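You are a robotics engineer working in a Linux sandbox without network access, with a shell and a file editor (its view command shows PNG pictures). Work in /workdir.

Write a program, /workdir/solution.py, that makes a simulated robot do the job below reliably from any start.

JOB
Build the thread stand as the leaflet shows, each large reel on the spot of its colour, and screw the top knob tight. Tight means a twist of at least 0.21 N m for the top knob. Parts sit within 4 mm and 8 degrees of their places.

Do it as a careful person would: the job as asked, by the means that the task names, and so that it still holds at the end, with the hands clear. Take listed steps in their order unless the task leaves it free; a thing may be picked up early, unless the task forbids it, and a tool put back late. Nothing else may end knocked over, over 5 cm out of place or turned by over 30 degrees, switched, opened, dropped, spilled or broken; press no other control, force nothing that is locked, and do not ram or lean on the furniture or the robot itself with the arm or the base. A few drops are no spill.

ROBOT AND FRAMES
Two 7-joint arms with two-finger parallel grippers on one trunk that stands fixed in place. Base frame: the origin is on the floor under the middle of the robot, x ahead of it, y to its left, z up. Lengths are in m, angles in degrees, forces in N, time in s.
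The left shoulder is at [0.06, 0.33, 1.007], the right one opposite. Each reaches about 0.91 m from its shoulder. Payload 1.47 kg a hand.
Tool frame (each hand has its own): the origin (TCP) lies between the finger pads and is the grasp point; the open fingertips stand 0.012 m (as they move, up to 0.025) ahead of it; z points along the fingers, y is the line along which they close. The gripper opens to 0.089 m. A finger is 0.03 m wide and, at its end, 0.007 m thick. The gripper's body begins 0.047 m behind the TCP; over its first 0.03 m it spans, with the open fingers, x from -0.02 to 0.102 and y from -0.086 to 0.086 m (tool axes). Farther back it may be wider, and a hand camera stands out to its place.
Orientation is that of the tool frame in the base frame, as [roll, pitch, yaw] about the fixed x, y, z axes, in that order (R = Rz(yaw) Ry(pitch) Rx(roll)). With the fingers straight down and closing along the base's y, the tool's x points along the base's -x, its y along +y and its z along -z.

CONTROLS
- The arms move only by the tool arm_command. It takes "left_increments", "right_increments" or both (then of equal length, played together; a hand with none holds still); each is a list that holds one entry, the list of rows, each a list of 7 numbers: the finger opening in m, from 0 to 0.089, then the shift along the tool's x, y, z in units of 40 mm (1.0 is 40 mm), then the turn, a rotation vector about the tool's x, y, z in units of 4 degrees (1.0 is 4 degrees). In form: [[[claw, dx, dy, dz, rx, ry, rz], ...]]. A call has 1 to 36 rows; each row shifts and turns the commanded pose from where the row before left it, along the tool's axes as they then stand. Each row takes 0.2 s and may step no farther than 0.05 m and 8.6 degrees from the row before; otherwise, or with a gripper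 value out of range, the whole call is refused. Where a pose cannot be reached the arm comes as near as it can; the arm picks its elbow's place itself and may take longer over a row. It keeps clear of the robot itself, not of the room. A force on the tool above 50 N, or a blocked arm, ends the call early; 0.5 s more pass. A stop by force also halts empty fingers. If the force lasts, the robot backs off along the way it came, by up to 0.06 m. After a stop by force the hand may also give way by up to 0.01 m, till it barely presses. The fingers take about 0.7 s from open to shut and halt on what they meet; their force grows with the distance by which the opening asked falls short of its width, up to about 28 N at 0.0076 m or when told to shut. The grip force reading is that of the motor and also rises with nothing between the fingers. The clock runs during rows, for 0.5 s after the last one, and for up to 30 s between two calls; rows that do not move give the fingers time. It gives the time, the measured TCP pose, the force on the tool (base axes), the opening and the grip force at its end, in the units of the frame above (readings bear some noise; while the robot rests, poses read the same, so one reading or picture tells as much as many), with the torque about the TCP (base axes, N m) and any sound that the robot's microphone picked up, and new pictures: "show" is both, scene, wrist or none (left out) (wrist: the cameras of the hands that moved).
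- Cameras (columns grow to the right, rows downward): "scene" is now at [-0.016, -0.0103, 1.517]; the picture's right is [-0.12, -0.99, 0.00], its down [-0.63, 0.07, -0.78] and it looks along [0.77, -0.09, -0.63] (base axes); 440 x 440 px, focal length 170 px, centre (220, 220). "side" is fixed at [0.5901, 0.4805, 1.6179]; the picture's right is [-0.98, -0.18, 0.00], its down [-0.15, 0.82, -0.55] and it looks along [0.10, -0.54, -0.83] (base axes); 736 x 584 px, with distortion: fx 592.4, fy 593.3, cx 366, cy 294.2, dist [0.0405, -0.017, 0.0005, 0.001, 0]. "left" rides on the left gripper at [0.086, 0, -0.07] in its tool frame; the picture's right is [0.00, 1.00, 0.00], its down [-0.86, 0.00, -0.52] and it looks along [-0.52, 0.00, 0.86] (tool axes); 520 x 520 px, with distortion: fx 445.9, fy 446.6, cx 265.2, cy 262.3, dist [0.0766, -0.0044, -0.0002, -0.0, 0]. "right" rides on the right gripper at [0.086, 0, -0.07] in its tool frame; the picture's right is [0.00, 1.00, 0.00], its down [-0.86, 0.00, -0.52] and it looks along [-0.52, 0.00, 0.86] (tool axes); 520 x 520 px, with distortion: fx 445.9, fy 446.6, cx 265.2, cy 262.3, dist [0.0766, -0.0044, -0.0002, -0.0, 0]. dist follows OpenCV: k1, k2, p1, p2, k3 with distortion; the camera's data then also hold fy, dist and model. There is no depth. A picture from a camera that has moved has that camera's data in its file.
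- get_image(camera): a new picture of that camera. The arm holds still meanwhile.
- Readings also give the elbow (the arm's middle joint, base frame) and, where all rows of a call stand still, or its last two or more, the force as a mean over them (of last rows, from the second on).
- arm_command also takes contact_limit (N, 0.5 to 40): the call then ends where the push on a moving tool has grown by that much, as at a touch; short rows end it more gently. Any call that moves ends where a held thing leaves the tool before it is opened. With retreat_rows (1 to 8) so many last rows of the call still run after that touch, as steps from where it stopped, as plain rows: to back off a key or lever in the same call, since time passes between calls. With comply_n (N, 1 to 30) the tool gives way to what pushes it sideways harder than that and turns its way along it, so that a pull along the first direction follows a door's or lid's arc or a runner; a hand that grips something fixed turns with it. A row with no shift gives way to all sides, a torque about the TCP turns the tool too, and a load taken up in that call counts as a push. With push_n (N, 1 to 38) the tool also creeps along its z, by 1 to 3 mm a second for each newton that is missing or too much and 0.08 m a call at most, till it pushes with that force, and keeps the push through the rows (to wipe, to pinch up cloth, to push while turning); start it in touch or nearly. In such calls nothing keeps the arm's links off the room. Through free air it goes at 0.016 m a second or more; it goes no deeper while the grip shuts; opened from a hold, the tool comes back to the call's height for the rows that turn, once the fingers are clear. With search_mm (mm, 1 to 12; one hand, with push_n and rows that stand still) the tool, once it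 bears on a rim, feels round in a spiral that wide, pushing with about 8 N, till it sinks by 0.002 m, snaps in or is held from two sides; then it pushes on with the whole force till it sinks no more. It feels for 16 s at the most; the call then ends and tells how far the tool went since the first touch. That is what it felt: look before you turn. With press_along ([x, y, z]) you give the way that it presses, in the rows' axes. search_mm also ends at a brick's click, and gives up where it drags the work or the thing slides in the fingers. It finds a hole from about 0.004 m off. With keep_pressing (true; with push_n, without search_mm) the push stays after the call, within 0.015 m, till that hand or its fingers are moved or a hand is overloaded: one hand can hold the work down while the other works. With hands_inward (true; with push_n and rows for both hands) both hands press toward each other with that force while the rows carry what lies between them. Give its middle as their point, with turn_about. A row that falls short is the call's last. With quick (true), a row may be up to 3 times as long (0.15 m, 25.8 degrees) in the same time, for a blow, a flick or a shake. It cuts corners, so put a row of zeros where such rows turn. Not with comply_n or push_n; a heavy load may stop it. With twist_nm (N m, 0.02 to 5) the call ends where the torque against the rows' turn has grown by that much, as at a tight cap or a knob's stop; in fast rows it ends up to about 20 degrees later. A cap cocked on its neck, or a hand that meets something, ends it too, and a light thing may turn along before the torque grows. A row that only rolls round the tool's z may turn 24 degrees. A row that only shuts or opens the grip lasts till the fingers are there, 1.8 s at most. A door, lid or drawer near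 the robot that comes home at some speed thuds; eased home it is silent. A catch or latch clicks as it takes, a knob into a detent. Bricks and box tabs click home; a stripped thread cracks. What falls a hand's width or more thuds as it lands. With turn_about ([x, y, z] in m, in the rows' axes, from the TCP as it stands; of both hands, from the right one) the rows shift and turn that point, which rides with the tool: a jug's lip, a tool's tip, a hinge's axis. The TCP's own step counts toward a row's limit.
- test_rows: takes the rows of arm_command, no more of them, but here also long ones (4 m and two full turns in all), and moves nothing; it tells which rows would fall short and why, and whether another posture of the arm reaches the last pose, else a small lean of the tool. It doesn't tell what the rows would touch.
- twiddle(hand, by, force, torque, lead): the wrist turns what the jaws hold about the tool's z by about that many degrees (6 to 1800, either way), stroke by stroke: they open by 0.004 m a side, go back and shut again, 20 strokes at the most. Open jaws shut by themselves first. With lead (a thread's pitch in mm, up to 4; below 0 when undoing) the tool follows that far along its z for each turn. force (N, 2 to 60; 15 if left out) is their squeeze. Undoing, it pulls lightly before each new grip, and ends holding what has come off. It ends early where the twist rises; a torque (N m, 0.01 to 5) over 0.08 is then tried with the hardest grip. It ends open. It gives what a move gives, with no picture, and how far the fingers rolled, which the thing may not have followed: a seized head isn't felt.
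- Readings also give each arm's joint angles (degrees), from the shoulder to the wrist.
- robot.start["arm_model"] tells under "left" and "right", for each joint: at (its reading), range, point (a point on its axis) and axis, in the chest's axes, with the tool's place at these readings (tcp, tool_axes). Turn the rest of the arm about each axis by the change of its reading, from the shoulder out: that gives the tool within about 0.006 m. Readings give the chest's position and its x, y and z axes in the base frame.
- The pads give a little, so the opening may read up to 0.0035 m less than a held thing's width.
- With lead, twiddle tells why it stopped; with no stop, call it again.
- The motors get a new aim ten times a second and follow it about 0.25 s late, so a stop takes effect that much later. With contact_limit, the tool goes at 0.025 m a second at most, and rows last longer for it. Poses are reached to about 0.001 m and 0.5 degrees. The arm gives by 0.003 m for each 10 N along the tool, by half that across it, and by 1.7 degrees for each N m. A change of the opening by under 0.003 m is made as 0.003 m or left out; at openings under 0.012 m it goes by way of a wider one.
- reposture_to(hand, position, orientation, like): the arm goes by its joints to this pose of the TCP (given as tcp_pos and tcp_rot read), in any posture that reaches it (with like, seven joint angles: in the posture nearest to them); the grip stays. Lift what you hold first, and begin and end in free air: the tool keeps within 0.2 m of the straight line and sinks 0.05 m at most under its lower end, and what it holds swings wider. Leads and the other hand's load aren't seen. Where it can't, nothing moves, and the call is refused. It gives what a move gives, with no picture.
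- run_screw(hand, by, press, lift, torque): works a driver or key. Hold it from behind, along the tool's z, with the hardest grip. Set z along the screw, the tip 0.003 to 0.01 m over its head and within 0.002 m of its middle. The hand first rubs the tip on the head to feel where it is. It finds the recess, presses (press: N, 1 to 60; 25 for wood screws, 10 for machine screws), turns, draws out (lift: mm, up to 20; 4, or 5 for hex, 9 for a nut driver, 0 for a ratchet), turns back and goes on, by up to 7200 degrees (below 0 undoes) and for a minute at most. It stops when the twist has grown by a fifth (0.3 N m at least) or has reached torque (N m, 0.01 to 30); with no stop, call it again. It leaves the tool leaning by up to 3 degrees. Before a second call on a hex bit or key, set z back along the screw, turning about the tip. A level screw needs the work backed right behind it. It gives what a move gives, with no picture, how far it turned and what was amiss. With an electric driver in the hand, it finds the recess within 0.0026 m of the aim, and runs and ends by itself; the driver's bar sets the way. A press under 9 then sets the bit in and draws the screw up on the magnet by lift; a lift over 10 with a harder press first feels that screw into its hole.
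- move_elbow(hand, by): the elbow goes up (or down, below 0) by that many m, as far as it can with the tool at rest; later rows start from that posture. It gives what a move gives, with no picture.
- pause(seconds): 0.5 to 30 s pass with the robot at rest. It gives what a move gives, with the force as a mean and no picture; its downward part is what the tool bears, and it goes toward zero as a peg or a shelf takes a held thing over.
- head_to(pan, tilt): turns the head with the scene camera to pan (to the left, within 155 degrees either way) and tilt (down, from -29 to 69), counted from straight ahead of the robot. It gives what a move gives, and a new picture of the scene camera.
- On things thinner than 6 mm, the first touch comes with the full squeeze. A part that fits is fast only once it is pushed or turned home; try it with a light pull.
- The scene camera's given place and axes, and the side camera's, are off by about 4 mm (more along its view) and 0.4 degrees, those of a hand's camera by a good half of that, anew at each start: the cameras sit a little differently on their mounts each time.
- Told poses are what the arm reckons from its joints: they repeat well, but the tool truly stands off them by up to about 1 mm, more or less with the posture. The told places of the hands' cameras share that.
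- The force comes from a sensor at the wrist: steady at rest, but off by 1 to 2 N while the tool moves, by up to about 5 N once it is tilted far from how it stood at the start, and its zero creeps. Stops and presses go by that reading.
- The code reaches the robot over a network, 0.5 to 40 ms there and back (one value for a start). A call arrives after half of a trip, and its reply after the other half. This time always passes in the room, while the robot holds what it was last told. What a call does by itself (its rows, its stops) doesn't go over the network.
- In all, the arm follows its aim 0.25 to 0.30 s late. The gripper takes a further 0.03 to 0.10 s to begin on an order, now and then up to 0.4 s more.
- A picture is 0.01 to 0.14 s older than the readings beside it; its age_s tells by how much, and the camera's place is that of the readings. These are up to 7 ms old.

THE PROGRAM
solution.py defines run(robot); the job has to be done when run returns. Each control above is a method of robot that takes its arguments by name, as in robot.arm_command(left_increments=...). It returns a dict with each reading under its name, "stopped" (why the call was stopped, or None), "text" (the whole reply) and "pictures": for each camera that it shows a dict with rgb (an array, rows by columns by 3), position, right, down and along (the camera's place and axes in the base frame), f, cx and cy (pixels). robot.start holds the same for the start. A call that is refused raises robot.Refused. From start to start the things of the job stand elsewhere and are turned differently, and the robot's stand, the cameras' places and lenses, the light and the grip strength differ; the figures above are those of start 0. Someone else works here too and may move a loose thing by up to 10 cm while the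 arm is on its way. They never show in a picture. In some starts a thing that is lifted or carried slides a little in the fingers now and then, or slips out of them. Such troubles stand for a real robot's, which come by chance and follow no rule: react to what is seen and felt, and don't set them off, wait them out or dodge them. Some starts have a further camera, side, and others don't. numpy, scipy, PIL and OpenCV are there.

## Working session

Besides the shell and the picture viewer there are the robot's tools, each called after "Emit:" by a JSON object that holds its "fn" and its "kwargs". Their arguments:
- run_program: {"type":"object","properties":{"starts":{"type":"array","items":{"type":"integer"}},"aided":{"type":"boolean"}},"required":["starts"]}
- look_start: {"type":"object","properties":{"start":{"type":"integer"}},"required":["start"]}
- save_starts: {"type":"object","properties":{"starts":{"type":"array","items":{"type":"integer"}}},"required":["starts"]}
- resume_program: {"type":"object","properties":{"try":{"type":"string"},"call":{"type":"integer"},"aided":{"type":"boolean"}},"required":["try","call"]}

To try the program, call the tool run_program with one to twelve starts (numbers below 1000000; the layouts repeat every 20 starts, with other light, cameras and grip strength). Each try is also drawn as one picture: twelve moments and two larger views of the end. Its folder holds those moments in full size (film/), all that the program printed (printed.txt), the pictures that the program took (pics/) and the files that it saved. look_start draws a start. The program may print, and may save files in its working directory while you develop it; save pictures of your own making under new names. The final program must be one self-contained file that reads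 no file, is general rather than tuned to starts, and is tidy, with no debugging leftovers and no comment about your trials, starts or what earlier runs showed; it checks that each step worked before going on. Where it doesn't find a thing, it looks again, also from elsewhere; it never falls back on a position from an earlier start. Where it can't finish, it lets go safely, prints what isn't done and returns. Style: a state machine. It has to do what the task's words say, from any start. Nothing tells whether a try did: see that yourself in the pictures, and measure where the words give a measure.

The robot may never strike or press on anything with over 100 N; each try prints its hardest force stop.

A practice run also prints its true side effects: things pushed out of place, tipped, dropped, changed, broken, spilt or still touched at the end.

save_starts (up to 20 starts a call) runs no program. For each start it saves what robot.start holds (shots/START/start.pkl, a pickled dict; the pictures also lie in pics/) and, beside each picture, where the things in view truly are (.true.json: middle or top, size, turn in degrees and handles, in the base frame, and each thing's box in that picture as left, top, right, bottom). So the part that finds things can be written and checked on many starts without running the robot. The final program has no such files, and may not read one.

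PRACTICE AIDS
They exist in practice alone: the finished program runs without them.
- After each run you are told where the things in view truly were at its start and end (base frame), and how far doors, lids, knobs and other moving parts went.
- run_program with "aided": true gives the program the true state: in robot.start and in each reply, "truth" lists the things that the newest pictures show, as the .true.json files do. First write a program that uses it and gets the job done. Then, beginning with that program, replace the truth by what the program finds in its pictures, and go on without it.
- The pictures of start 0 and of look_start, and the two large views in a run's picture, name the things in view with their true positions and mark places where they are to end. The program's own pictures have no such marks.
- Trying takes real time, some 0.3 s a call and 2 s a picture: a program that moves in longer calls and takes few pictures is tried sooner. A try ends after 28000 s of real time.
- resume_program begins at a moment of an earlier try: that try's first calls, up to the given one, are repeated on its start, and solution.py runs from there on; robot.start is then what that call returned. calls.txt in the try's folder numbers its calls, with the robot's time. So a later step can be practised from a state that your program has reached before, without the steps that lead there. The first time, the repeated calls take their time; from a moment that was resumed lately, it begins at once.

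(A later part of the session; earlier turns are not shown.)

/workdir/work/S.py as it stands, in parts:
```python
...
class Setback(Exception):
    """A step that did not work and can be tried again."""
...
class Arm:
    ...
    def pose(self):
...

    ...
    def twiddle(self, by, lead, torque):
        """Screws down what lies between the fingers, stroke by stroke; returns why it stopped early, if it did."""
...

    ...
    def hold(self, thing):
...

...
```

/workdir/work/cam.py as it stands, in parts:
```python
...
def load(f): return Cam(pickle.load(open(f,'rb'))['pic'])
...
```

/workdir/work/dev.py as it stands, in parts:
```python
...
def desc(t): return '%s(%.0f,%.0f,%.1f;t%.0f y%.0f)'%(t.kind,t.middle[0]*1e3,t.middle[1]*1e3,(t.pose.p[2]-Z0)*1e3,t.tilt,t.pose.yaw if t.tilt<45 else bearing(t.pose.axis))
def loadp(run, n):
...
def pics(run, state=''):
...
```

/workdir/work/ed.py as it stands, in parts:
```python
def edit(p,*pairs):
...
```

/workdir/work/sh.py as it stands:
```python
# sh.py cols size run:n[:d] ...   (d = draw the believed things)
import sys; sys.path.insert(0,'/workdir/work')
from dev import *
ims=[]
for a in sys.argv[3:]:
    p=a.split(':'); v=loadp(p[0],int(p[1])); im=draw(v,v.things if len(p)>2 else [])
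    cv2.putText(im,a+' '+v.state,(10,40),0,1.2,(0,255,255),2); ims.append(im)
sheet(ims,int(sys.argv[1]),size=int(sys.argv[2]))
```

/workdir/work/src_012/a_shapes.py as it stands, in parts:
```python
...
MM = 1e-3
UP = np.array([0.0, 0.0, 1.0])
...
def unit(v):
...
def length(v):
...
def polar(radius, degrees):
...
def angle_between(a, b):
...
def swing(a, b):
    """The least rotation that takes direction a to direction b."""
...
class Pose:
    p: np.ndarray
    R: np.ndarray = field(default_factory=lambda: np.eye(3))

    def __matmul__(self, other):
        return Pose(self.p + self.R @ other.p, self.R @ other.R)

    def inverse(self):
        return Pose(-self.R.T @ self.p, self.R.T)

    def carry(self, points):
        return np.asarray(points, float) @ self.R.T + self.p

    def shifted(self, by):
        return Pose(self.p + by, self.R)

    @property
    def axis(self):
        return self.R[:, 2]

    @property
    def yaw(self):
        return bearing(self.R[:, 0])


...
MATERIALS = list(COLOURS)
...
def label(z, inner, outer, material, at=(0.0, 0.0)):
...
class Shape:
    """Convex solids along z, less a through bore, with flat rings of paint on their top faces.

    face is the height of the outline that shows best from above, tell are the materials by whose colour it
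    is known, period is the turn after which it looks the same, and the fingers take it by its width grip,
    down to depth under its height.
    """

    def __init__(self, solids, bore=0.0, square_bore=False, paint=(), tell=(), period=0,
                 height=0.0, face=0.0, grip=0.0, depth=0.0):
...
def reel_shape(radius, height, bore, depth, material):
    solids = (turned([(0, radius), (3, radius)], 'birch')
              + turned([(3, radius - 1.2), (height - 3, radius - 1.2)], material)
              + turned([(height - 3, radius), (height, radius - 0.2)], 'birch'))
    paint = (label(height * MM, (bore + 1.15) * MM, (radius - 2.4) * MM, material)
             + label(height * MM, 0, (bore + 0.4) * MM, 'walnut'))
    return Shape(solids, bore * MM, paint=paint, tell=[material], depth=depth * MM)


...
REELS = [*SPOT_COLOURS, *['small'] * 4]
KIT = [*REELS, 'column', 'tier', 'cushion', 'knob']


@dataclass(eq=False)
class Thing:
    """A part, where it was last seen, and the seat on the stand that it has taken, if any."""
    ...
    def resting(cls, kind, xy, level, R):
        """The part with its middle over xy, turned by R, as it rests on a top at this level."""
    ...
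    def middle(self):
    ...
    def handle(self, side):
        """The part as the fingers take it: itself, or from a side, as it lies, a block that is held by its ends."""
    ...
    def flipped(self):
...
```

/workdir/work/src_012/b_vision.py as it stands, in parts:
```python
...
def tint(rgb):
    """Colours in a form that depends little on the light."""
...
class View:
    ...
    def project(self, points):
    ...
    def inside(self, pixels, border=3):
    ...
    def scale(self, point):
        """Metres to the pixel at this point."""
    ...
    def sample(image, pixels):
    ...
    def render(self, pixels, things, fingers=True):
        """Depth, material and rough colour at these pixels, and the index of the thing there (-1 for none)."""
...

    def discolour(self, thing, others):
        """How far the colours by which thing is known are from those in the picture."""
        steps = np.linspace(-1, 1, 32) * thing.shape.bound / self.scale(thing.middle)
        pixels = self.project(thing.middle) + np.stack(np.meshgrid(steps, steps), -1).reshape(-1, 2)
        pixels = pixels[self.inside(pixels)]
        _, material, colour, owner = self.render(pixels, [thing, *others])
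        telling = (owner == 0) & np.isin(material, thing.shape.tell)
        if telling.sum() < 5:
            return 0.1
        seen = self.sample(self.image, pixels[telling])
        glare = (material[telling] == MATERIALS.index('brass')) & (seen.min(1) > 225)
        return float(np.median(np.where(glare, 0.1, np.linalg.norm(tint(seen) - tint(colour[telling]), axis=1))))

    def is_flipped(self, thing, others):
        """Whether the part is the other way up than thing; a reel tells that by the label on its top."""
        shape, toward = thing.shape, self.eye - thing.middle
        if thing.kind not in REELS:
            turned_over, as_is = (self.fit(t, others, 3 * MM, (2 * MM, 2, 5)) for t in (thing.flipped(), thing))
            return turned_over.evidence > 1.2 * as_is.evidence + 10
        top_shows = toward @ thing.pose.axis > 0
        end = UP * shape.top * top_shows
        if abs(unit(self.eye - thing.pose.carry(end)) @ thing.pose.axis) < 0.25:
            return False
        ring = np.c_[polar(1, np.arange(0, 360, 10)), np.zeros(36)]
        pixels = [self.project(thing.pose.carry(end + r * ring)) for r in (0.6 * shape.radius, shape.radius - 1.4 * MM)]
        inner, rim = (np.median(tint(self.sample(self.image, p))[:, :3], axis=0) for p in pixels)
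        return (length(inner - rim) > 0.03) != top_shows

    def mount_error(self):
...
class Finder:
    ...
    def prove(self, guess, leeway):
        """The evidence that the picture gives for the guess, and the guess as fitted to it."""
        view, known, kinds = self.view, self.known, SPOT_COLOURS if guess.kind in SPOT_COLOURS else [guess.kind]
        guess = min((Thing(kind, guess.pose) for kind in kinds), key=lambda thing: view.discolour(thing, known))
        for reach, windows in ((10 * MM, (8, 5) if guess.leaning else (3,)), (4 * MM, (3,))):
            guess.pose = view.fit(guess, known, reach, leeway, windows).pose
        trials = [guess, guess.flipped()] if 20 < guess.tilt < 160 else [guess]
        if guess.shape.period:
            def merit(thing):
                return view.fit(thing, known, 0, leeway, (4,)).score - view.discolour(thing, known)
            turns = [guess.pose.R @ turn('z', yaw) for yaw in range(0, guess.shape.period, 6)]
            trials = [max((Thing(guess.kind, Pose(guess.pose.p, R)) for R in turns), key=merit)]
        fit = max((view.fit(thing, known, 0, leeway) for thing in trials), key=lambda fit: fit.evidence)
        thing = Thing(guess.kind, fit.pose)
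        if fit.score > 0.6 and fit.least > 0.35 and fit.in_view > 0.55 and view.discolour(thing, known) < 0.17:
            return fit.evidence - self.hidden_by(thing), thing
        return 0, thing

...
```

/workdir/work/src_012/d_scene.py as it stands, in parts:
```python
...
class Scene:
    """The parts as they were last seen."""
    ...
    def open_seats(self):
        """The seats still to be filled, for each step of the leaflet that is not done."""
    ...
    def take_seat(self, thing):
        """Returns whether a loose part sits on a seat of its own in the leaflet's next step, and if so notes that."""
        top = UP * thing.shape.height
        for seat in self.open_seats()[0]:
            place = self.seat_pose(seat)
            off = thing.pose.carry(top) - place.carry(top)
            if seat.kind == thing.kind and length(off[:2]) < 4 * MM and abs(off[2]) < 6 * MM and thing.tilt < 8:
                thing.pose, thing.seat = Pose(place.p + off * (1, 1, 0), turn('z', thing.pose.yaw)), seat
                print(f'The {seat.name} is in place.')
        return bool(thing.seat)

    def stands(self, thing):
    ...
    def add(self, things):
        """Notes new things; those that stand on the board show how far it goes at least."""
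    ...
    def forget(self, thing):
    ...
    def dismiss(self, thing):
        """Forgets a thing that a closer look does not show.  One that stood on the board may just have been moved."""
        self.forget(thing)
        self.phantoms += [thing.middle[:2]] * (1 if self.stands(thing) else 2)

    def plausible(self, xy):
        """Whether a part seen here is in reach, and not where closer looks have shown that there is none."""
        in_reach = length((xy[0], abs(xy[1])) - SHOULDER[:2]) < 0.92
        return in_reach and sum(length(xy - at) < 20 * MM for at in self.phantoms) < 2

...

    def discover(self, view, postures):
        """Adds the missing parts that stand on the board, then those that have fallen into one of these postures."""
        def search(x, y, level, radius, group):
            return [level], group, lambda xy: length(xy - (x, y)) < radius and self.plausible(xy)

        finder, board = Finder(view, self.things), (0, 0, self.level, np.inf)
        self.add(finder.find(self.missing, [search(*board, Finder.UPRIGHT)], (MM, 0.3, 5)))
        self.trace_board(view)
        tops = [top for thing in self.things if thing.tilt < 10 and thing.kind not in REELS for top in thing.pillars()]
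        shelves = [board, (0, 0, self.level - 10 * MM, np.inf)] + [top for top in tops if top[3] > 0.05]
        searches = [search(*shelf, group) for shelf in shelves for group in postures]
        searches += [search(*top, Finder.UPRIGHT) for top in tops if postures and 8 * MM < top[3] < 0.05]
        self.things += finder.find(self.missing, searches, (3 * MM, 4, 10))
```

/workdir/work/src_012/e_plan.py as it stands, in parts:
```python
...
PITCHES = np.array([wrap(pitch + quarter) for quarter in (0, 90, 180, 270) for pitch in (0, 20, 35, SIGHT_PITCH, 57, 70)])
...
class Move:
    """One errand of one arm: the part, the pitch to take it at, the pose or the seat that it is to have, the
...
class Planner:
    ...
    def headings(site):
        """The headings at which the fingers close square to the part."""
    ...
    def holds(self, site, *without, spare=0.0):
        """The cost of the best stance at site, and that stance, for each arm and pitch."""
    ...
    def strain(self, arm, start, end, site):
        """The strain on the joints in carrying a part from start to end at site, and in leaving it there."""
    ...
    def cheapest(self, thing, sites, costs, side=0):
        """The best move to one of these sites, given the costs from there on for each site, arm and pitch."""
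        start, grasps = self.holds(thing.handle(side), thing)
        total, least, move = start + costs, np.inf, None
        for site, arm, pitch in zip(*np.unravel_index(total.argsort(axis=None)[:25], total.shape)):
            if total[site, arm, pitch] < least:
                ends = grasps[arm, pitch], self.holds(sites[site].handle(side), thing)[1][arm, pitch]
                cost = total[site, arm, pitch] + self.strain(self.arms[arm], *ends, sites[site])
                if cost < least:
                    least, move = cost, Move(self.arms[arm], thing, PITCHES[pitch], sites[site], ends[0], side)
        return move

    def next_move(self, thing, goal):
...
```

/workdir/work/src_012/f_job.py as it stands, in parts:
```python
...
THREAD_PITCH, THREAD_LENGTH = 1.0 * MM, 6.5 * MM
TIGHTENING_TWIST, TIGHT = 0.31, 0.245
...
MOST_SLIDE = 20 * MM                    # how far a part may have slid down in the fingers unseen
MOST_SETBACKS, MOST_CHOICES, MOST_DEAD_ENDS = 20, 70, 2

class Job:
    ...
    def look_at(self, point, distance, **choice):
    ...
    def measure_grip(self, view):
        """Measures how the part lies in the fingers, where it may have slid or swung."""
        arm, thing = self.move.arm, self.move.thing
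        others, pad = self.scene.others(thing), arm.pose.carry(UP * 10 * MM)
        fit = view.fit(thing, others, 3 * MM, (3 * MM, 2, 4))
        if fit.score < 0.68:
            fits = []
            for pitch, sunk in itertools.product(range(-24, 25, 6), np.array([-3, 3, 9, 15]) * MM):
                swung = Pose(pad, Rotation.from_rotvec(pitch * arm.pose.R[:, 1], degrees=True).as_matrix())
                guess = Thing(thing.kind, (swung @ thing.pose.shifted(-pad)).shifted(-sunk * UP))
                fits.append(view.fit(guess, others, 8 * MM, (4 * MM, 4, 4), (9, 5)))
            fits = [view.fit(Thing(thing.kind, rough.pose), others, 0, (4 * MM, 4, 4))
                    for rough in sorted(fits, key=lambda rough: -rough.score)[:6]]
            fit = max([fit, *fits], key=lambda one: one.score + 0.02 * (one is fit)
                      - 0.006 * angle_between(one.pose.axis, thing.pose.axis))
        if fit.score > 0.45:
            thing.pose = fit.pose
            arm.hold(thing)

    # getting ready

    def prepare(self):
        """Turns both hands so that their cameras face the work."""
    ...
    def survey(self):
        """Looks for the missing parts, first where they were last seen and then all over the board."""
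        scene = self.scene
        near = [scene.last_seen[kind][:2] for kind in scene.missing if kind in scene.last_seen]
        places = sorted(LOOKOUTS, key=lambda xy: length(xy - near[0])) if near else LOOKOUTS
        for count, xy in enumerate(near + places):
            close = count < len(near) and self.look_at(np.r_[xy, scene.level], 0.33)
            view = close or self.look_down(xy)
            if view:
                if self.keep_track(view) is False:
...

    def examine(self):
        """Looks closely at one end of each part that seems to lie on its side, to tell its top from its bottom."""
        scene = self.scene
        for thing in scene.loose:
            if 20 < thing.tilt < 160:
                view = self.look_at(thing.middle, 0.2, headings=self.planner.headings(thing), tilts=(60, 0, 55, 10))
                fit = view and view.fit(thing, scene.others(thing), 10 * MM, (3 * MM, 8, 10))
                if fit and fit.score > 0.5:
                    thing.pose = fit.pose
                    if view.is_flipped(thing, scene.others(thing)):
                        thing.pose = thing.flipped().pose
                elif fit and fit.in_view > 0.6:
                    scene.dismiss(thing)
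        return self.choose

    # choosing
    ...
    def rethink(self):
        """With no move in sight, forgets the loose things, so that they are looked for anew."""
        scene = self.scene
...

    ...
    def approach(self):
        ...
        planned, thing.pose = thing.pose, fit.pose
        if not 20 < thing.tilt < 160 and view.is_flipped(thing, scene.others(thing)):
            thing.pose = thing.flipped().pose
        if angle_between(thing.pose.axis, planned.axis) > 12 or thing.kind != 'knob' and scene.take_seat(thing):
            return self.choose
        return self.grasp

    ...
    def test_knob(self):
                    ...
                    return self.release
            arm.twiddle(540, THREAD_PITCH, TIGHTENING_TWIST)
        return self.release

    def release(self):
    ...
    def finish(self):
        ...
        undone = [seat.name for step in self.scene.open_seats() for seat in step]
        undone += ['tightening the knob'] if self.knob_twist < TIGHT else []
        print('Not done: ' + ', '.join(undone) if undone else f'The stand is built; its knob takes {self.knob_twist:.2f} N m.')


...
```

View /workdir/work/a.png

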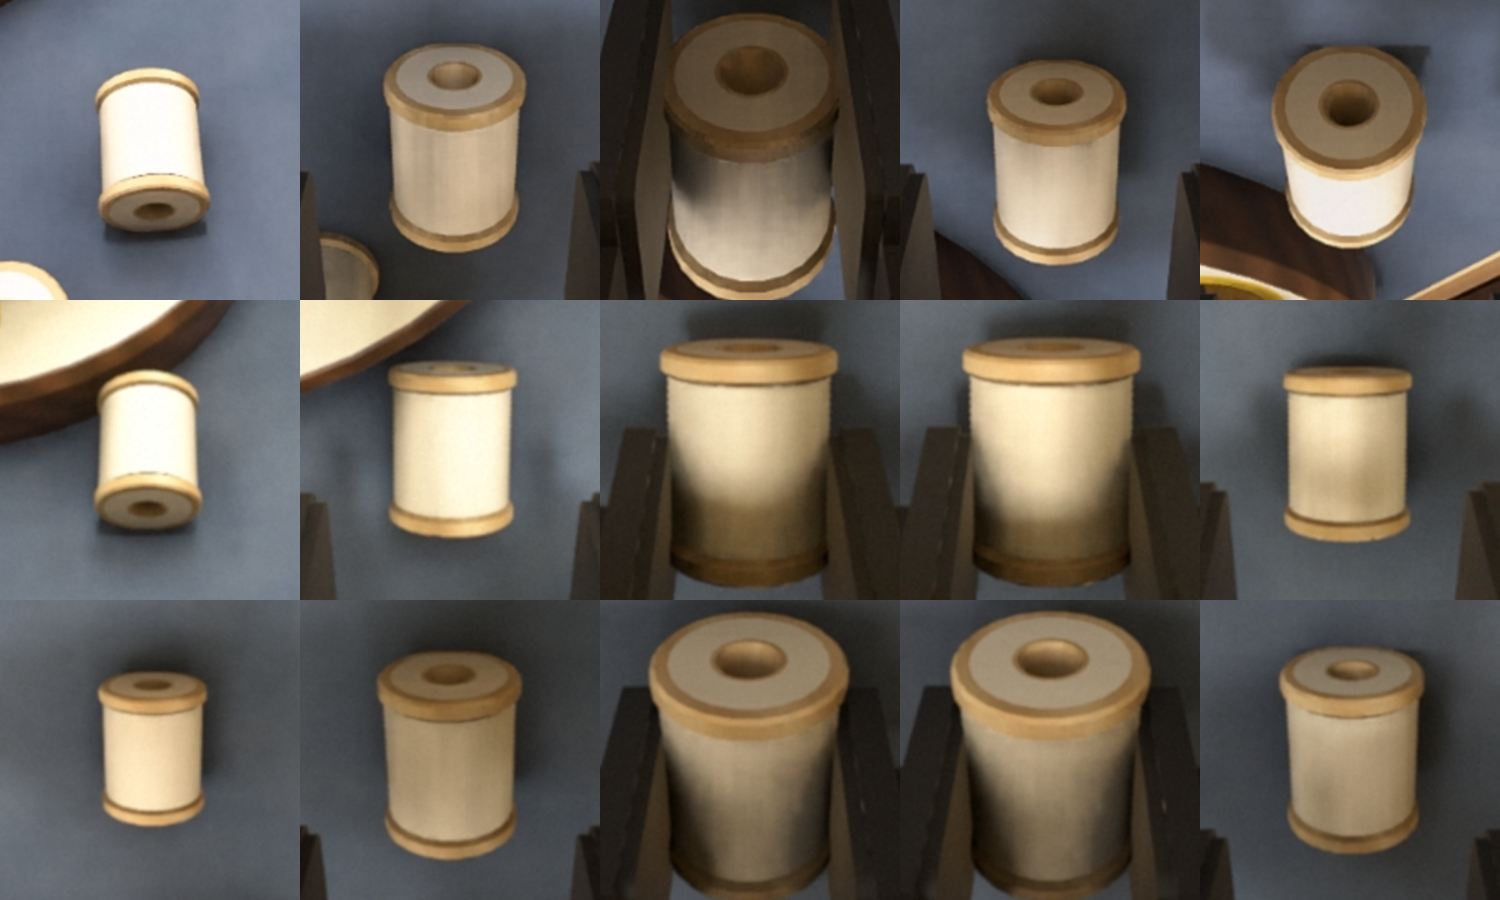

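```bash
cd /workdir && cat > /tmp/e1.py <<'EOF'
import sys; sys.path.insert(0,'/workdir/work')
from ed import edit
edit('src/a_shapes.py',
"""    paint = (label(height * MM, (bore + 1.15) * MM, (radius - 2.4) * MM, material)
             + label(height * MM, 0, (bore + 0.4) * MM, 'walnut'))
""",
"""    paint = [ring for z in (0, height * MM) for ring in
             label(z, (bore + 1.15) * MM, (radius - 2.4) * MM, material) + label(z, 0, (bore + 0.4) * MM, 'walnut')]
""",
"""flat rings of paint on their top faces.""", """flat rings of paint on their faces.""",
"""KIT = [*REELS, 'column', 'tier', 'cushion', 'knob']
""",
"""KIT = [*REELS, 'column', 'tier', 'cushion', 'knob']
REVERSIBLE = [*REELS, 'column']         # the same either way up
""",
"""    @property
    def leaning(self):
""",
"""    @property
    def toppled(self):
        return 20 < self.tilt < 160

    @property
    def leaning(self):
""")
edit('src/b_vision.py',
'''    def discolour(self, thing, others):
        """How far the colours by which thing is known are from those in the picture."""
        steps = np.linspace(-1, 1, 32) * thing.shape.bound / self.scale(thing.middle)
        pixels = self.project(thing.middle) + np.stack(np.meshgrid(steps, steps), -1).reshape(-1, 2)
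        pixels = pixels[self.inside(pixels)]
        _, material, colour, owner = self.render(pixels, [thing, *others])
        telling = (owner == 0) & np.isin(material, thing.shape.tell)
        if telling.sum() < 5:
            return 0.1
        seen = self.sample(self.image, pixels[telling])
        glare = (material[telling] == MATERIALS.index('brass')) & (seen.min(1) > 225)
        return float(np.median(np.where(glare, 0.1, np.linalg.norm(tint(seen) - tint(colour[telling]), axis=1))))

    def is_flipped(self, thing, others):
        """Whether the part is the other way up than thing; a reel tells that by the label on its top."""
        shape, toward = thing.shape, self.eye - thing.middle
        if thing.kind not in REELS:
            turned_over, as_is = (self.fit(t, others, 3 * MM, (2 * MM, 2, 5)) for t in (thing.flipped(), thing))
            return turned_over.evidence > 1.2 * as_is.evidence + 10
        top_shows = toward @ thing.pose.axis > 0
        end = UP * shape.top * top_shows
        if abs(unit(self.eye - thing.pose.carry(end)) @ thing.pose.axis) < 0.25:
            return False
        ring = np.c_[polar(1, np.arange(0, 360, 10)), np.zeros(36)]
        pixels = [self.project(thing.pose.carry(end + r * ring)) for r in (0.6 * shape.radius, shape.radius - 1.4 * MM)]
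        inner, rim = (np.median(tint(self.sample(self.image, p))[:, :3], axis=0) for p in pixels)
        return (length(inner - rim) > 0.03) != top_shows
''',
'''    def colouring(self, thing, others):
        """How far the colours seen on thing are from those by which it is known, and from the ground round it."""
        steps = np.linspace(-1.25, 1.25, 40) * thing.shape.bound / self.scale(thing.middle)
        pixels = self.project(thing.middle) + np.stack(np.meshgrid(steps, steps), -1).reshape(-1, 2)
        _, material, colour, owner = self.render(pixels, [thing, *others])
        near, touching = (cv2.dilate(np.uint8(owner == 0).reshape(40, 40), np.ones((n, n))).ravel() for n in (7, 3))
        telling = self.inside(pixels) & (owner == 0) & np.isin(material, thing.shape.tell)
        ground = self.inside(pixels) & (owner < 0) & (near > touching)
        if telling.sum() < 5:
            return 0.1, np.inf
        rgb = self.sample(self.image, pixels)
        seen, glare = tint(rgb), (material == MATERIALS.index('brass')) & (rgb.min(1) > 225)
        off = np.where(glare, 0.1, np.linalg.norm(seen - tint(colour), axis=1))[telling]
        contrast = np.linalg.norm(seen[ground] - np.median(seen[telling], axis=0), axis=1)
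        return float(np.median(off)), float(np.percentile(contrast, 35)) if ground.sum() > 20 else np.inf

    def discolour(self, thing, others):
        return self.colouring(thing, others)[0]

    def has_its_colour(self, thing, others):
        """Whether what is seen in the place of thing is like it in colour, rather than like the ground."""
        off, contrast = self.colouring(thing, others)
        return off < min(0.17, contrast + 0.02)

    def way_up(self, thing, others):
        """The pose of thing, turned end for end if the picture shows it that way."""
        if thing.kind in REVERSIBLE:
            return thing.pose
        turned_over, as_is = (self.fit(t, others, 3 * MM, (2 * MM, 2, 5)) for t in (thing.flipped(), thing))
        return thing.flipped().pose if turned_over.evidence > 1.2 * as_is.evidence + 10 else thing.pose
''',
"""        trials = [guess, guess.flipped()] if 20 < guess.tilt < 160 else [guess]
        if guess.shape.period:
""",
"""        trials = [guess, guess.flipped()] if guess.toppled else [guess]
        if guess.kind in REVERSIBLE:
            trials = [min(guess, guess.flipped(), key=lambda thing: thing.tilt)]
        elif guess.shape.period:
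""",
"fit.in_view > 0.55 and view.discolour(thing, known) < 0.17:", "fit.in_view > 0.55 and view.has_its_colour(thing, known):")
edit('src/d_scene.py',
'''        """Returns whether a loose part sits on a seat of its own in the leaflet's next step, and if so notes that."""
        top = UP * thing.shape.height
        for seat in self.open_seats()[0]:
''',
'''        """Returns whether a loose part sits on a seat of its own in the leaflet's next step, and if so notes that.
        The knob has its seat only once it is tight."""
        top = UP * thing.shape.height
        for seat in self.open_seats()[0] * (thing.kind != 'knob'):
''',
'''        """Forgets a thing that a closer look does not show.  One that stood on the board may just have been moved."""
        self.forget(thing)
        self.phantoms += [thing.middle[:2]] * (1 if self.stands(thing) else 2)
''',
'''        """Forgets a thing that may never have been there.  One that stood on the board has more likely been moved."""
        self.phantoms.append(thing.middle[:2])
        if self.stands(thing):
            self.forget(thing)
        else:
            self.things.remove(thing)
''',
'''and not where closer looks have shown that there is none."""''', '''and not where two such sightings have come to nothing."""''',
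'''    def discover(self, view, postures):
''',
'''    def verify(self, view, thing):
        """Measures a toppled part in a close view.  It lies flat on the board unless the view says otherwise."""
        others, axis = self.others(thing), thing.pose.axis
        fit = view.fit(thing, others, 10 * MM, (3 * MM, 8, 10))
        flat = Thing.resting(thing.kind, thing.middle[:2], self.level, swing(axis, axis * (1, 1, 0)) @ thing.pose.R)
        flat = view.fit(flat, others, 10 * MM, (MM, 1, 10))
        fit = flat if flat.score > fit.score - 0.03 else fit
        seen = Thing(thing.kind, fit.pose)
        if fit.score > 0.5 and view.has_its_colour(seen, others):
            thing.pose = view.way_up(seen, others)
        elif fit.in_view > 0.6:
            self.dismiss(thing)

    def discover(self, view, postures):
''')
edit('src/e_plan.py',
'''        start, grasps = self.holds(thing.handle(side), thing)
        total, least, move = start + costs, np.inf, None
        for site, arm, pitch in zip(*np.unravel_index(total.argsort(axis=None)[:25], total.shape)):
            if total[site, arm, pitch] < least:
                ends = grasps[arm, pitch], self.holds(sites[site].handle(side), thing)[1][arm, pitch]
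                cost = total[site, arm, pitch] + self.strain(self.arms[arm], *ends, sites[site])
                if cost < least:
                    least, move = cost, Move(self.arms[arm], thing, PITCHES[pitch], sites[site], ends[0], side)
        return move
''',
'''        ways = [Thing(thing.kind, thing.pose)] + [thing.flipped()] * (thing.lying and thing.kind in REVERSIBLE)
        start, grasps = map(np.array, zip(*(self.holds(way.handle(side), thing) for way in ways)))
        total, least, move = start[:, None] + costs, np.inf, None
        for way, site, arm, pitch in zip(*np.unravel_index(total.argsort(axis=None)[:25], total.shape)):
            if total[way, site, arm, pitch] < least:
                ends = grasps[way, arm, pitch], self.holds(sites[site].handle(side), thing)[1][arm, pitch]
                cost = total[way, site, arm, pitch] + self.strain(self.arms[arm], *ends, sites[site])
                if cost < least:
                    least, move = cost, Move(self.arms[arm], thing, PITCHES[pitch], sites[site], ends[0], side)
                    thing.pose = ways[way].pose
        return move
''',
'''given the costs from there on for each site, arm and pitch."""''',
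'''given the costs from there on for each site, arm and pitch.
        Either end of a reversible part that lies on its side may become its top."""''')
edit('src/f_job.py',
"20, 70, 2", "20, 70, 4",
"for kind in scene.missing if kind in scene.last_seen]", "for kind in dict.fromkeys(scene.missing) if kind in scene.last_seen]",
'''        """Looks closely at one end of each part that seems to lie on its side, to tell its top from its bottom."""
        scene = self.scene
        for thing in scene.loose:
            if 20 < thing.tilt < 160:
                view = self.look_at(thing.middle, 0.2, headings=self.planner.headings(thing), tilts=(60, 0, 55, 10))
                fit = view and view.fit(thing, scene.others(thing), 10 * MM, (3 * MM, 8, 10))
                if fit and fit.score > 0.5:
                    thing.pose = fit.pose
                    if view.is_flipped(thing, scene.others(thing)):
                        thing.pose = thing.flipped().pose
                elif fit and fit.in_view > 0.6:
                    scene.dismiss(thing)
        return self.choose
''',
'''        """Looks closely along each part that seems to have toppled, to see that it is there and how it rests."""
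        for thing in self.scene.loose:
            if thing.toppled:
                view = self.look_at(thing.middle, 0.2, headings=self.planner.headings(thing), tilts=(60, 0, 55, 10))
                if view:
                    self.scene.verify(view, thing)
        return self.choose
''',
'''forgets the loose things, so that they are looked for anew."""''', '''forgets the fallen parts, or else all loose ones, so that they are looked for anew."""''',
'''        for thing in scene.loose:
            scene.dismiss(thing)
        for arm in self.arms:
''',
'''        fallen = [thing for thing in scene.loose if not scene.stands(thing)]
        for thing in fallen or scene.loose:
            (scene.dismiss if fallen else scene.forget)(thing)
        for arm in self.arms:
''',
'''        if not 20 < thing.tilt < 160 and view.is_flipped(thing, scene.others(thing)):
            thing.pose = thing.flipped().pose
        if angle_between(thing.pose.axis, planned.axis) > 12 or thing.kind != 'knob' and scene.take_seat(thing):
''',
'''        if not thing.toppled:
            thing.pose = view.way_up(thing, scene.others(thing))
        if angle_between(thing.pose.axis, planned.axis) > 12 or scene.take_seat(thing):
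''',
'''        arm.hold(thing)
        return self.shift if self.move.side else self.carry
''',
'''        arm.hold(thing)
        if thing.kind == 'knob' and self.move.goal.seat and length((thing.pose.p - self.move.goal.pose.p)[:2]) < 4 * MM:
            return self.screw
        return self.shift if self.move.side else self.carry
''',
'''            arm.twiddle(540, THREAD_PITCH, TIGHTENING_TWIST)
        return self.release
''',
'''            arm.twiddle(540, THREAD_PITCH, TIGHTENING_TWIST)
        raise Setback('the top knob is not tight yet')
''',
'''        undone += ['tightening the knob'] if self.knob_twist < TIGHT else []
''', '')
EOF
python3 /tmp/e1.py && ./build.sh && cat > work/t45.py <<'EOF'
"""verify on all saved examine views; has_its_colour on odd survey things"""
import sys; sys.path.insert(0,'/workdir/work')
from dev import *
rows,ims=pickle.load(open('work/odd.pkl','rb'))
acc=[]
for i,run,n,ex,kind,p,R,*_ in rows:
    if 49<=i<=75: continue
    v=loadp(run,n); sc=Scene(); sc.level=[t for t in v.things if t.kind=='base'][0].pose.p[2]; sc.add(v.things)
    if ex:
        t=min([t for t in v.things if t.tilt>20 and not t.seat],key=lambda t:length(v.project(t.middle)-v.centre)); d=desc(t)
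        sc.verify(v,t)
        if t in sc.things: print(i,run,n,d,'->',desc(t))
    elif v.has_its_colour(Thing(kind,Pose(p,R)),v.things): acc.append(i)
print(acc)
EOF
python3 work/t45.py
```

```text
2001 solution.py
21 009_start24 149 blue(743,124,13.7;t90 y-48) -> blue(743,122,16.8;t90 y-48)
23 010_start28 243 small(661,-247,12.4;t90 y47) -> small(660,-247,12.8;t90 y51)
29 010_start30 66 green(659,116,16.2;t90 y-74) -> green(659,113,16.7;t90 y-74)
39 010_start34 66 yellow(599,65,16.0;t90 y-108) -> yellow(598,66,18.1;t90 y-108)
46 010_start35 277 small(699,-200,13.1;t89 y73) -> small(698,-201,13.8;t90 y72)
48 010_start36 191 column(635,-211,11.8;t88 y-103) -> column(636,-210,14.1;t90 y-103)
80 010_start37 292 small(736,-226,14.3;t89 y114) -> small(736,-227,13.1;t90 y114)
83 011_start108 349 knob(579,29,14.6;t89 y-92) -> knob(577,27,14.3;t90 y-90)
117 012_start118 168 column(860,-128,21.6;t100 y-127) -> column(860,-129,13.7;t90 y-129)
131 012_start118 317 column(859,-129,15.6;t91 y-128) -> column(860,-129,14.0;t90 y-129)
134 012_start118 348 column(861,-129,13.9;t90 y-129) -> column(860,-129,13.5;t90 y-129)
137 012_start118 377 column(861,-129,13.2;t91 y-129) -> column(860,-129,13.6;t90 y-129)
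[20, 22, 28, 36, 38, 40, 42, 44, 45, 47, 78, 79, 81, 82, 84, 86, 105, 107, 108, 116, 126, 129]
```

```bash
cd /workdir && cat work/t32.py; cat work/mm.sh; (python3 work/t34.py 010_start39:208 010_start30:255 011_start107:184 011_start108:340 011_start109:168 012_start118:161 > /tmp/t34.txt 2>&1 &) ; timeout 550 python3 work/t32.py $(ls runs | grep -E '^01[12]') 2>&1 | cut -c1-200; cat /tmp/t34.txt | cut -c1-330
```

```text
import sys; sys.path.insert(0,'/workdir/work')
from dev import *
T0=truth()
for run in sys.argv[1:]:
    P=pics(run,'survey')[:3]; v=loadp(run,P[0]); sc=Scene(); sc.level=v.things[0].pose.p[2]; sc.add(v.things[:1]); out=[]
    for n in P:
        v=loadp(run,n); sc.track_stand(v); sc.track_loose(v); sc.discover(v,[])
        out.append((len(sc.missing),[desc(t) for t in sc.things if not any(o.kind==t.kind and length(o.middle-t.middle)<.006 for o in T0)]))
    print(run,out,sc.missing)
#!/bin/bash
# mm.sh "opts" seeds...
export OMP_NUM_THREADS=1 OPENBLAS_NUM_THREADS=1
o=$1; shift
printf '%s\n' "$@" | xargs -P2 -I{} sh -c "python3 /workdir/work/mock.py {} $o > /tmp/mock_{}.txt 2>&1"
for s in "$@"; do echo "--- $s"; grep -v "is in place" /tmp/mock_$s.txt | cut -c1-200 | tail -${N:-14}; done
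011_start100 [(9, []), (6, []), (0, [])] []
011_start101 [(9, []), (6, []), (0, [])] []
011_start102 [(9, []), (6, []), (0, [])] []
011_start103 [(9, []), (6, []), (0, [])] []
011_start104 [(9, []), (6, []), (0, [])] []
011_start105 [(9, []), (6, []), (0, [])] []
011_start106 [(9, []), (6, []), (0, [])] []
011_start107 [(9, []), (6, []), (0, [])] []
011_start108 [(9, []), (6, []), (0, [])] []
011_start109 [(9, []), (6, []), (0, [])] []
011_start110 [(9, []), (6, []), (0, [])] []
011_start111 [(9, []), (6, []), (0, [])] []
012_start112 [(9, []), (6, []), (0, [])] []
012_start113 [(9, []), (6, []), (0, [])] []
012_start114 [(9, []), (6, []), (0, [])] []
012_start115 [(9, []), (6, []), (0, [])] []
012_start116 [(9, []), (6, []), (0, [])] []
012_start117 [(9, []), (6, []), (0, [])] []
012_start118 [(9, []), (6, []), (0, [])] []
012_start119 [(9, []), (8, []), (2, [])] ['red', 'blue']
012_start120 [(9, []), (6, []), (0, [])] []
012_start121 [(9, []), (6, []), (0, [])] []
012_start122 [(9, []), (6, []), (0, [])] []
012_start123 [(9, []), (6, []), (0, [])] []
010_start39:208 ['tier'] ['tier(709,-179,59.5;t63 y-71)'] 13s [(318, 'tier(709,-179,59.5;t63 y-71)')]
010_start30:255 ['column'] ['column(727,-244,37.0;t0 y0)'] 13s [(47, 'column(727,-244,37.0;t0 y0)'), (21, 'column(734,-236,24.3;t4 y-135)')]
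011_start107:184 ['column'] ['column(676,-74,23.4;t0 y0)'] 20s [(27, 'column(676,-74,23.4;t0 y0)')]
011_start108:340 ['knob'] ['knob(579,29,14.4;t89 y-92)'] 16s [(21, 'knob(579,29,14.4;t89 y-92)'), (12, 'knob(578,29,5.8;t89 y-92)')]
011_start109:168 ['column'] ['column(760,-251,30.1;t72 y-95)'] 19s [(53, 'column(760,-251,30.1;t72 y-95)'), (26, 'column(761,-253,32.8;t86 y-92)')]
012_start118:161 ['column'] ['column(860,-128,9.0;t80 y53)'] 19s [(30, 'column(860,-128,9.0;t80 y53)')]
```

```bash
cd /workdir && cat > work/t46.py <<'EOF'
import sys; sys.path.insert(0,'/workdir/work')
from dev import *
import os, collections
run='012_start119'
print([(n,len(loadp(run,n).things)) for n in pics(run)[:8]])
res=collections.defaultdict(list)
for run in sorted(os.listdir('runs')):
    if run<'008': continue
    P=pics(run,'survey')[:3]; ns=pics(run)
    if len(P)<3: continue
    w=loadp(run,ns[ns.index(P[-1])+1]); things=[t for t in w.things]
    for n in P:
        v=loadp(run,n)
        for t in things:
            if v.inside(v.project(t.middle)):
                f=v.fit(t,[o for o in things if o is not t],6*MM,(MM,.3,5))
                if f.score>.6 and f.in_view>.55:
                    o,c=v.colouring(Thing(t.kind,f.pose),[]); res[t.kind].append((o,c,min(.17,c+.02)-o))
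for k,a in res.items(): a=np.array(a); print(k,len(a),'off max %.3f contrast min %.3f margin'%(a[:,0].max(),a[:,1].min()),np.round(np.percentile(a[:,2],[0,5,50]),3))
EOF
python3 work/t46.py; python3 work/sh.py 3 500 $(python3 -c "
import sys; sys.path.insert(0,'work')
from dev import *
print(' '.join('012_start119:%d'%n for n in pics('012_start119','survey')[:3]))")
```

```text
[(4, 0), (6, 0), (8, 1), (11, 5), (14, 7), (17, 13), (24, 14), (37, 14)]
base 103 off max 0.108 contrast min 0.119 margin [0.046 0.09  0.118]
yellow 110 off max 0.209 contrast min 0.088 margin [-0.101  0.049  0.119]
black 66 off max 0.086 contrast min 0.069 margin [0.023 0.044 0.074]
green 109 off max 0.082 contrast min 0.161 margin [0.088 0.104 0.124]
small 238 off max 0.074 contrast min 0.098 margin [0.065 0.094 0.128]
red 94 off max 0.126 contrast min 0.239 margin [0.044 0.082 0.11 ]
blue 55 off max 0.096 contrast min 0.067 margin [-0.01   0.071  0.112]
cushion 55 off max 0.054 contrast min 0.392 margin [0.116 0.122 0.136]
tier 87 off max 0.059 contrast min 0.162 margin [0.111 0.124 0.14 ]
column 49 off max 0.073 contrast min 0.200 margin [0.097 0.103 0.117]
knob 49 off max 0.138 contrast min 0.129 margin [0.02  0.034 0.071]
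```

View /workdir/work/a.png

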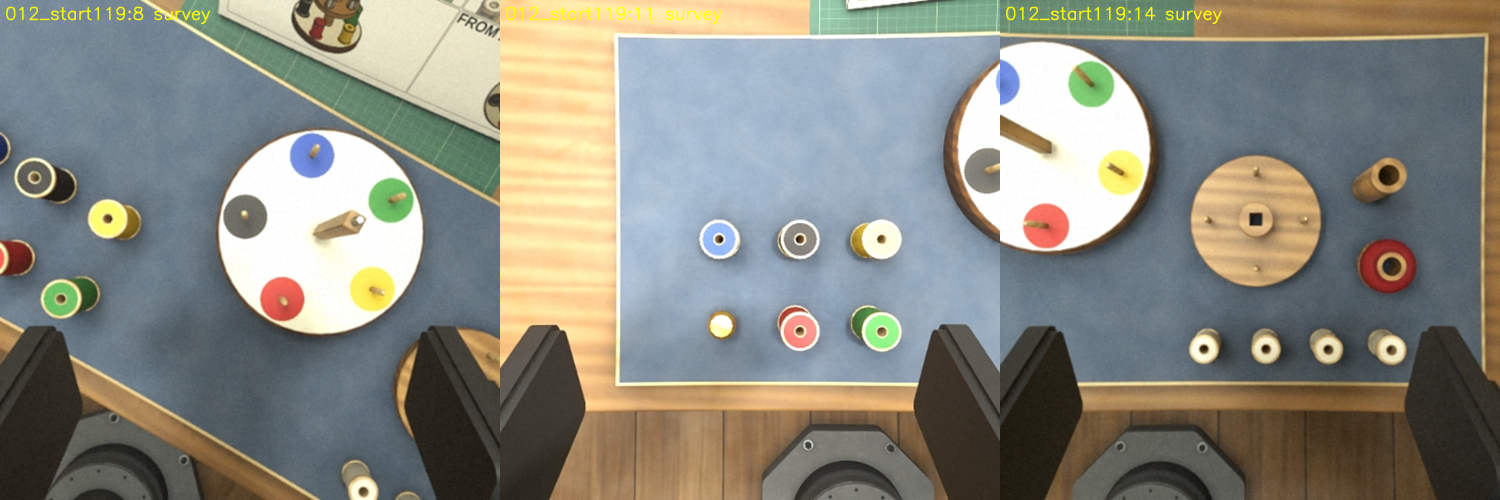

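```bash
cd /workdir && cat > /tmp/e2.py <<'EOF'
import sys; sys.path.insert(0,'/workdir/work')
from ed import edit
edit('src/b_vision.py',
'''        """Whether what is seen in the place of thing is like it in colour, rather than like the ground."""
        off, contrast = self.colouring(thing, others)
        return off < min(0.17, contrast + 0.02)
''',
'''        """Whether what is seen in the place of thing is like it in colour.  The outline of a toppled part is
        easily taken for other straight lines, so that has to differ from the ground as well."""
        off, contrast = self.colouring(thing, others)
        return off < 0.17 and (off < contrast + 0.02 or not thing.toppled)
''')
EOF
python3 /tmp/e2.py && ./build.sh && python3 work/t32.py 012_start119 && sed -n 1,30p work/mock.py | cut -c1-200; cat work/x_drop.py | head -60; timeout 500 work/mm.sh "slip=0.25" 1 2 3 4
```

```text
2002 solution.py
012_start119 [(9, []), (7, []), (1, [])] ['red']
"""Rough stand-in for the robot: python3 work/mock.py seed [slip=0.1] [shuffle=1] [mover=0.05] [slide=0.1]"""
import sys, os, glob, pickle, time, types
seed = int(sys.argv[1]); OPT = dict(a.split('=') for a in sys.argv[2:]); opt = lambda k, d=0: float(OPT.get(k, d))
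os.makedirs('/tmp/mock/%d' % seed, exist_ok=True); os.chdir('/tmp/mock/%d' % seed)
for f in glob.glob('*'): os.remove(f)
src = ''.join(open(f).read() for f in sorted(glob.glob('/workdir/src/*.py'))) + open('/workdir/work/devwrap.py').read() + (open('/workdir/work/' + OPT['extra']).read() if 'extra' in OPT else '')
open('S.py', 'w').write(src); sys.path.insert(0, os.getcwd())
import S
from S import *
cv2.setNumThreads(1)
S.SAVE = bool(opt('save'))
rng = np.random.default_rng(seed); Z0 = 0.7487
class Refused(Exception): pass
exec(open('/workdir/work/kin.py').read().split('import re\n')[1].split('def calls')[0])
class Mock:
    Refused = Refused
    def __init__(s):
        L = [('base', .8, -.05), ('red', .625, .205), ('yellow', .71, .13), ('green', .625, .13), ('blue', .71, .28), ('black', .71, .205), ('column', .765, -.37), ('tier', .73, -.255), ('cushion', .6
        s.things = [Thing(k, Pose(np.array([x, y, Z0]))) for k, x, y in L]; s.base = s.things[0]
        if opt('shuffle'):
            s.base.pose = Pose(s.base.pose.p + np.r_[rng.uniform(-.03, .01), rng.uniform(-.03, .03), 0], turn('z', rng.uniform(-180, 180)))
            for t in s.things[1:]:
                s.shove(t, 0.04); t.pose.R = turn('z', rng.uniform(-180, 180))
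        s.t = 0; s.aim = {'left': Pose(np.array([.43, .16, 1.06]), turn('y', 180)), 'right': Pose(np.array([.38, -.11, 1.1]), turn('y', 180))}
        s.err = {h: np.zeros(3) for h in s.aim}
        s.gap = {h: .0888 for h in s.aim}; s.held = {h: None for h in s.aim}; s.grip = {}
        s.mount = {h: rng.normal(0, 1, 3) * (1.5e-3, 1.1e-3, 2.4e-3) for h in s.aim}
        s.bias = {h: rng.normal(0, 0.5e-3, 3) for h in s.aim}
        s.q = {h: C[h].at.copy() for h in s.aim}; s.worst = []
        s.turns = 0; s.threaded = False


# dev only: drop parts on purpose, to exercise the recovery
_carry = Job.carry


def carry(self):
    if not hasattr(self, 'rng'):
        self.rng = np.random.default_rng(int(abs(self.robot.start['left_tcp_pos'][0]) * 1e4) + int(abs(self.robot.start['right_tcp_pos'][1]) * 1e7))
        kinds = [self.rng.choice(SPOT_COLOURS), self.rng.choice(['small', 'column', 'small']), self.rng.choice(['tier', 'cushion', 'knob', 'cushion', 'knob'])]
        self.to_drop = [str(k) for k in kinds]
    move, arm = self.move, self.move.arm
    stance = self.planner.placing_stance(arm, move.goal)
    if move.thing.kind in self.to_drop and move.goal.seat and stance is not None:
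        self.to_drop.remove(move.thing.kind)
        path = self.planner.route(arm, self.hover(stance), True)
        k = int(self.rng.uniform(0.3, 0.85) * len(path)) + 1
        arm.move(path[:k])
        low = move.thing.pose.p[2] - self.scene.level
        if low < 0.04:
            try:
                arm.move([raised(arm.stance, 0.04 - low)])
                arm.move([arm.stance + (0, 0, 0, 0, -35)])
            except OutOfReach:
                pass
        self.robot.log('   DROP', desc(move.thing)); print('DROP', desc(move.thing))
        arm.set_fingers(arm.gap + 0.02)
        arm.held, held = None, arm.held
        arm.move([raised(arm.stance, 0.035)])
        arm.held = held
        arm.set_fingers(0)
    return _carry(self)


Job.carry = carry
```

```bash
cd /workdir && pkill -f mock.py; for s in 1 2 3 4; do echo "--- $s"; grep -v "is in place" /tmp/mock_$s.txt | cut -c1-200 | tail -14; grep "^==" /tmp/mock/$s/log.txt | tail -2; done
```

```text
--- 1
MOCK t810 dropped green(814.5,-107.9,766.7;t90.0 y-147)
MOCK t862 slip red
MOCK t862 dropped red(614.4,137.8,748.7;t0.0 y-4)
Setback: the red slipped out of the right hand
MOCK t921 slip black
MOCK t921 dropped black(691.6,156.2,748.7;t0.0 y-4)
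Setback: the black slipped out of the left hand
MOCK t998 slip tier
MOCK t998 dropped tier(852.5,-234.1,748.7;t0.0 y5)
Setback: the tier slipped out of the right hand
No way to go on was found.
Not done: green reel, column, upper tier, small reel 1, small reel 2, small reel 3, small reel 4, pincushion, top knob
END t1183 calls 723
RESULT seed 1 FAIL green(814.5,-107.9,766.7;t90.0 y-147) column(765.0,-370.0,748.7;t0.0 y0) tier(846.6,-323.1,748.7;t0.0 y5) cushion(685.0,-385.0,748.7;t0.0 y0) knob(625.0,280.0,748.7;t0.0 y0) small(6
== rethink t1178 
== finish t1178 
--- 2
MOCK t89 slip yellow
MOCK t89 dropped yellow(761.3,-134.1,766.7;t90.0 y-60)
Setback: the yellow slipped out of the right hand
MOCK t199 slip tier
MOCK t199 dropped tier(855.6,-68.0,748.7;t0.0 y0)
Setback: the tier slipped out of the right hand
No way to go on was found.
Not done: yellow reel, column, upper tier, small reel 1, small reel 2, small reel 3, small reel 4, pincushion, top knob
END t377 calls 281
RESULT seed 2 FAIL yellow(761.3,-134.1,766.7;t90.0 y-60) column(765.0,-370.0,748.7;t0.0 y0) tier(805.8,56.0,748.7;t0.0 y-15) cushion(685.0,-385.0,748.7;t0.0 y0) knob(625.0,280.0,748.7;t0.0 y0) small(6
== rethink t373 
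== finish t373 
--- 3
MOCK t146 slip black
MOCK t146 dropped black(641.6,109.9,766.7;t90.0 y94)
Setback: the black slipped out of the left hand
MOCK t225 slip blue
MOCK t225 dropped blue(718.4,89.1,748.7;t0.0 y-39)
Setback: the blue slipped out of the left hand
MOCK t227 COLLISION left blue None
MOCK t412 slip small
MOCK t412 dropped small(608.8,-212.9,748.7;t0.0 y8)
Setback: the small slipped out of the right hand
The top knob is tight.
The stand is built; its knob takes 0.33 N m.
END t556 calls 422
RESULT seed 3 OK wall 100
== inspect t548 
== finish t553 
--- 4
== find_base t6 
== survey t12 
```

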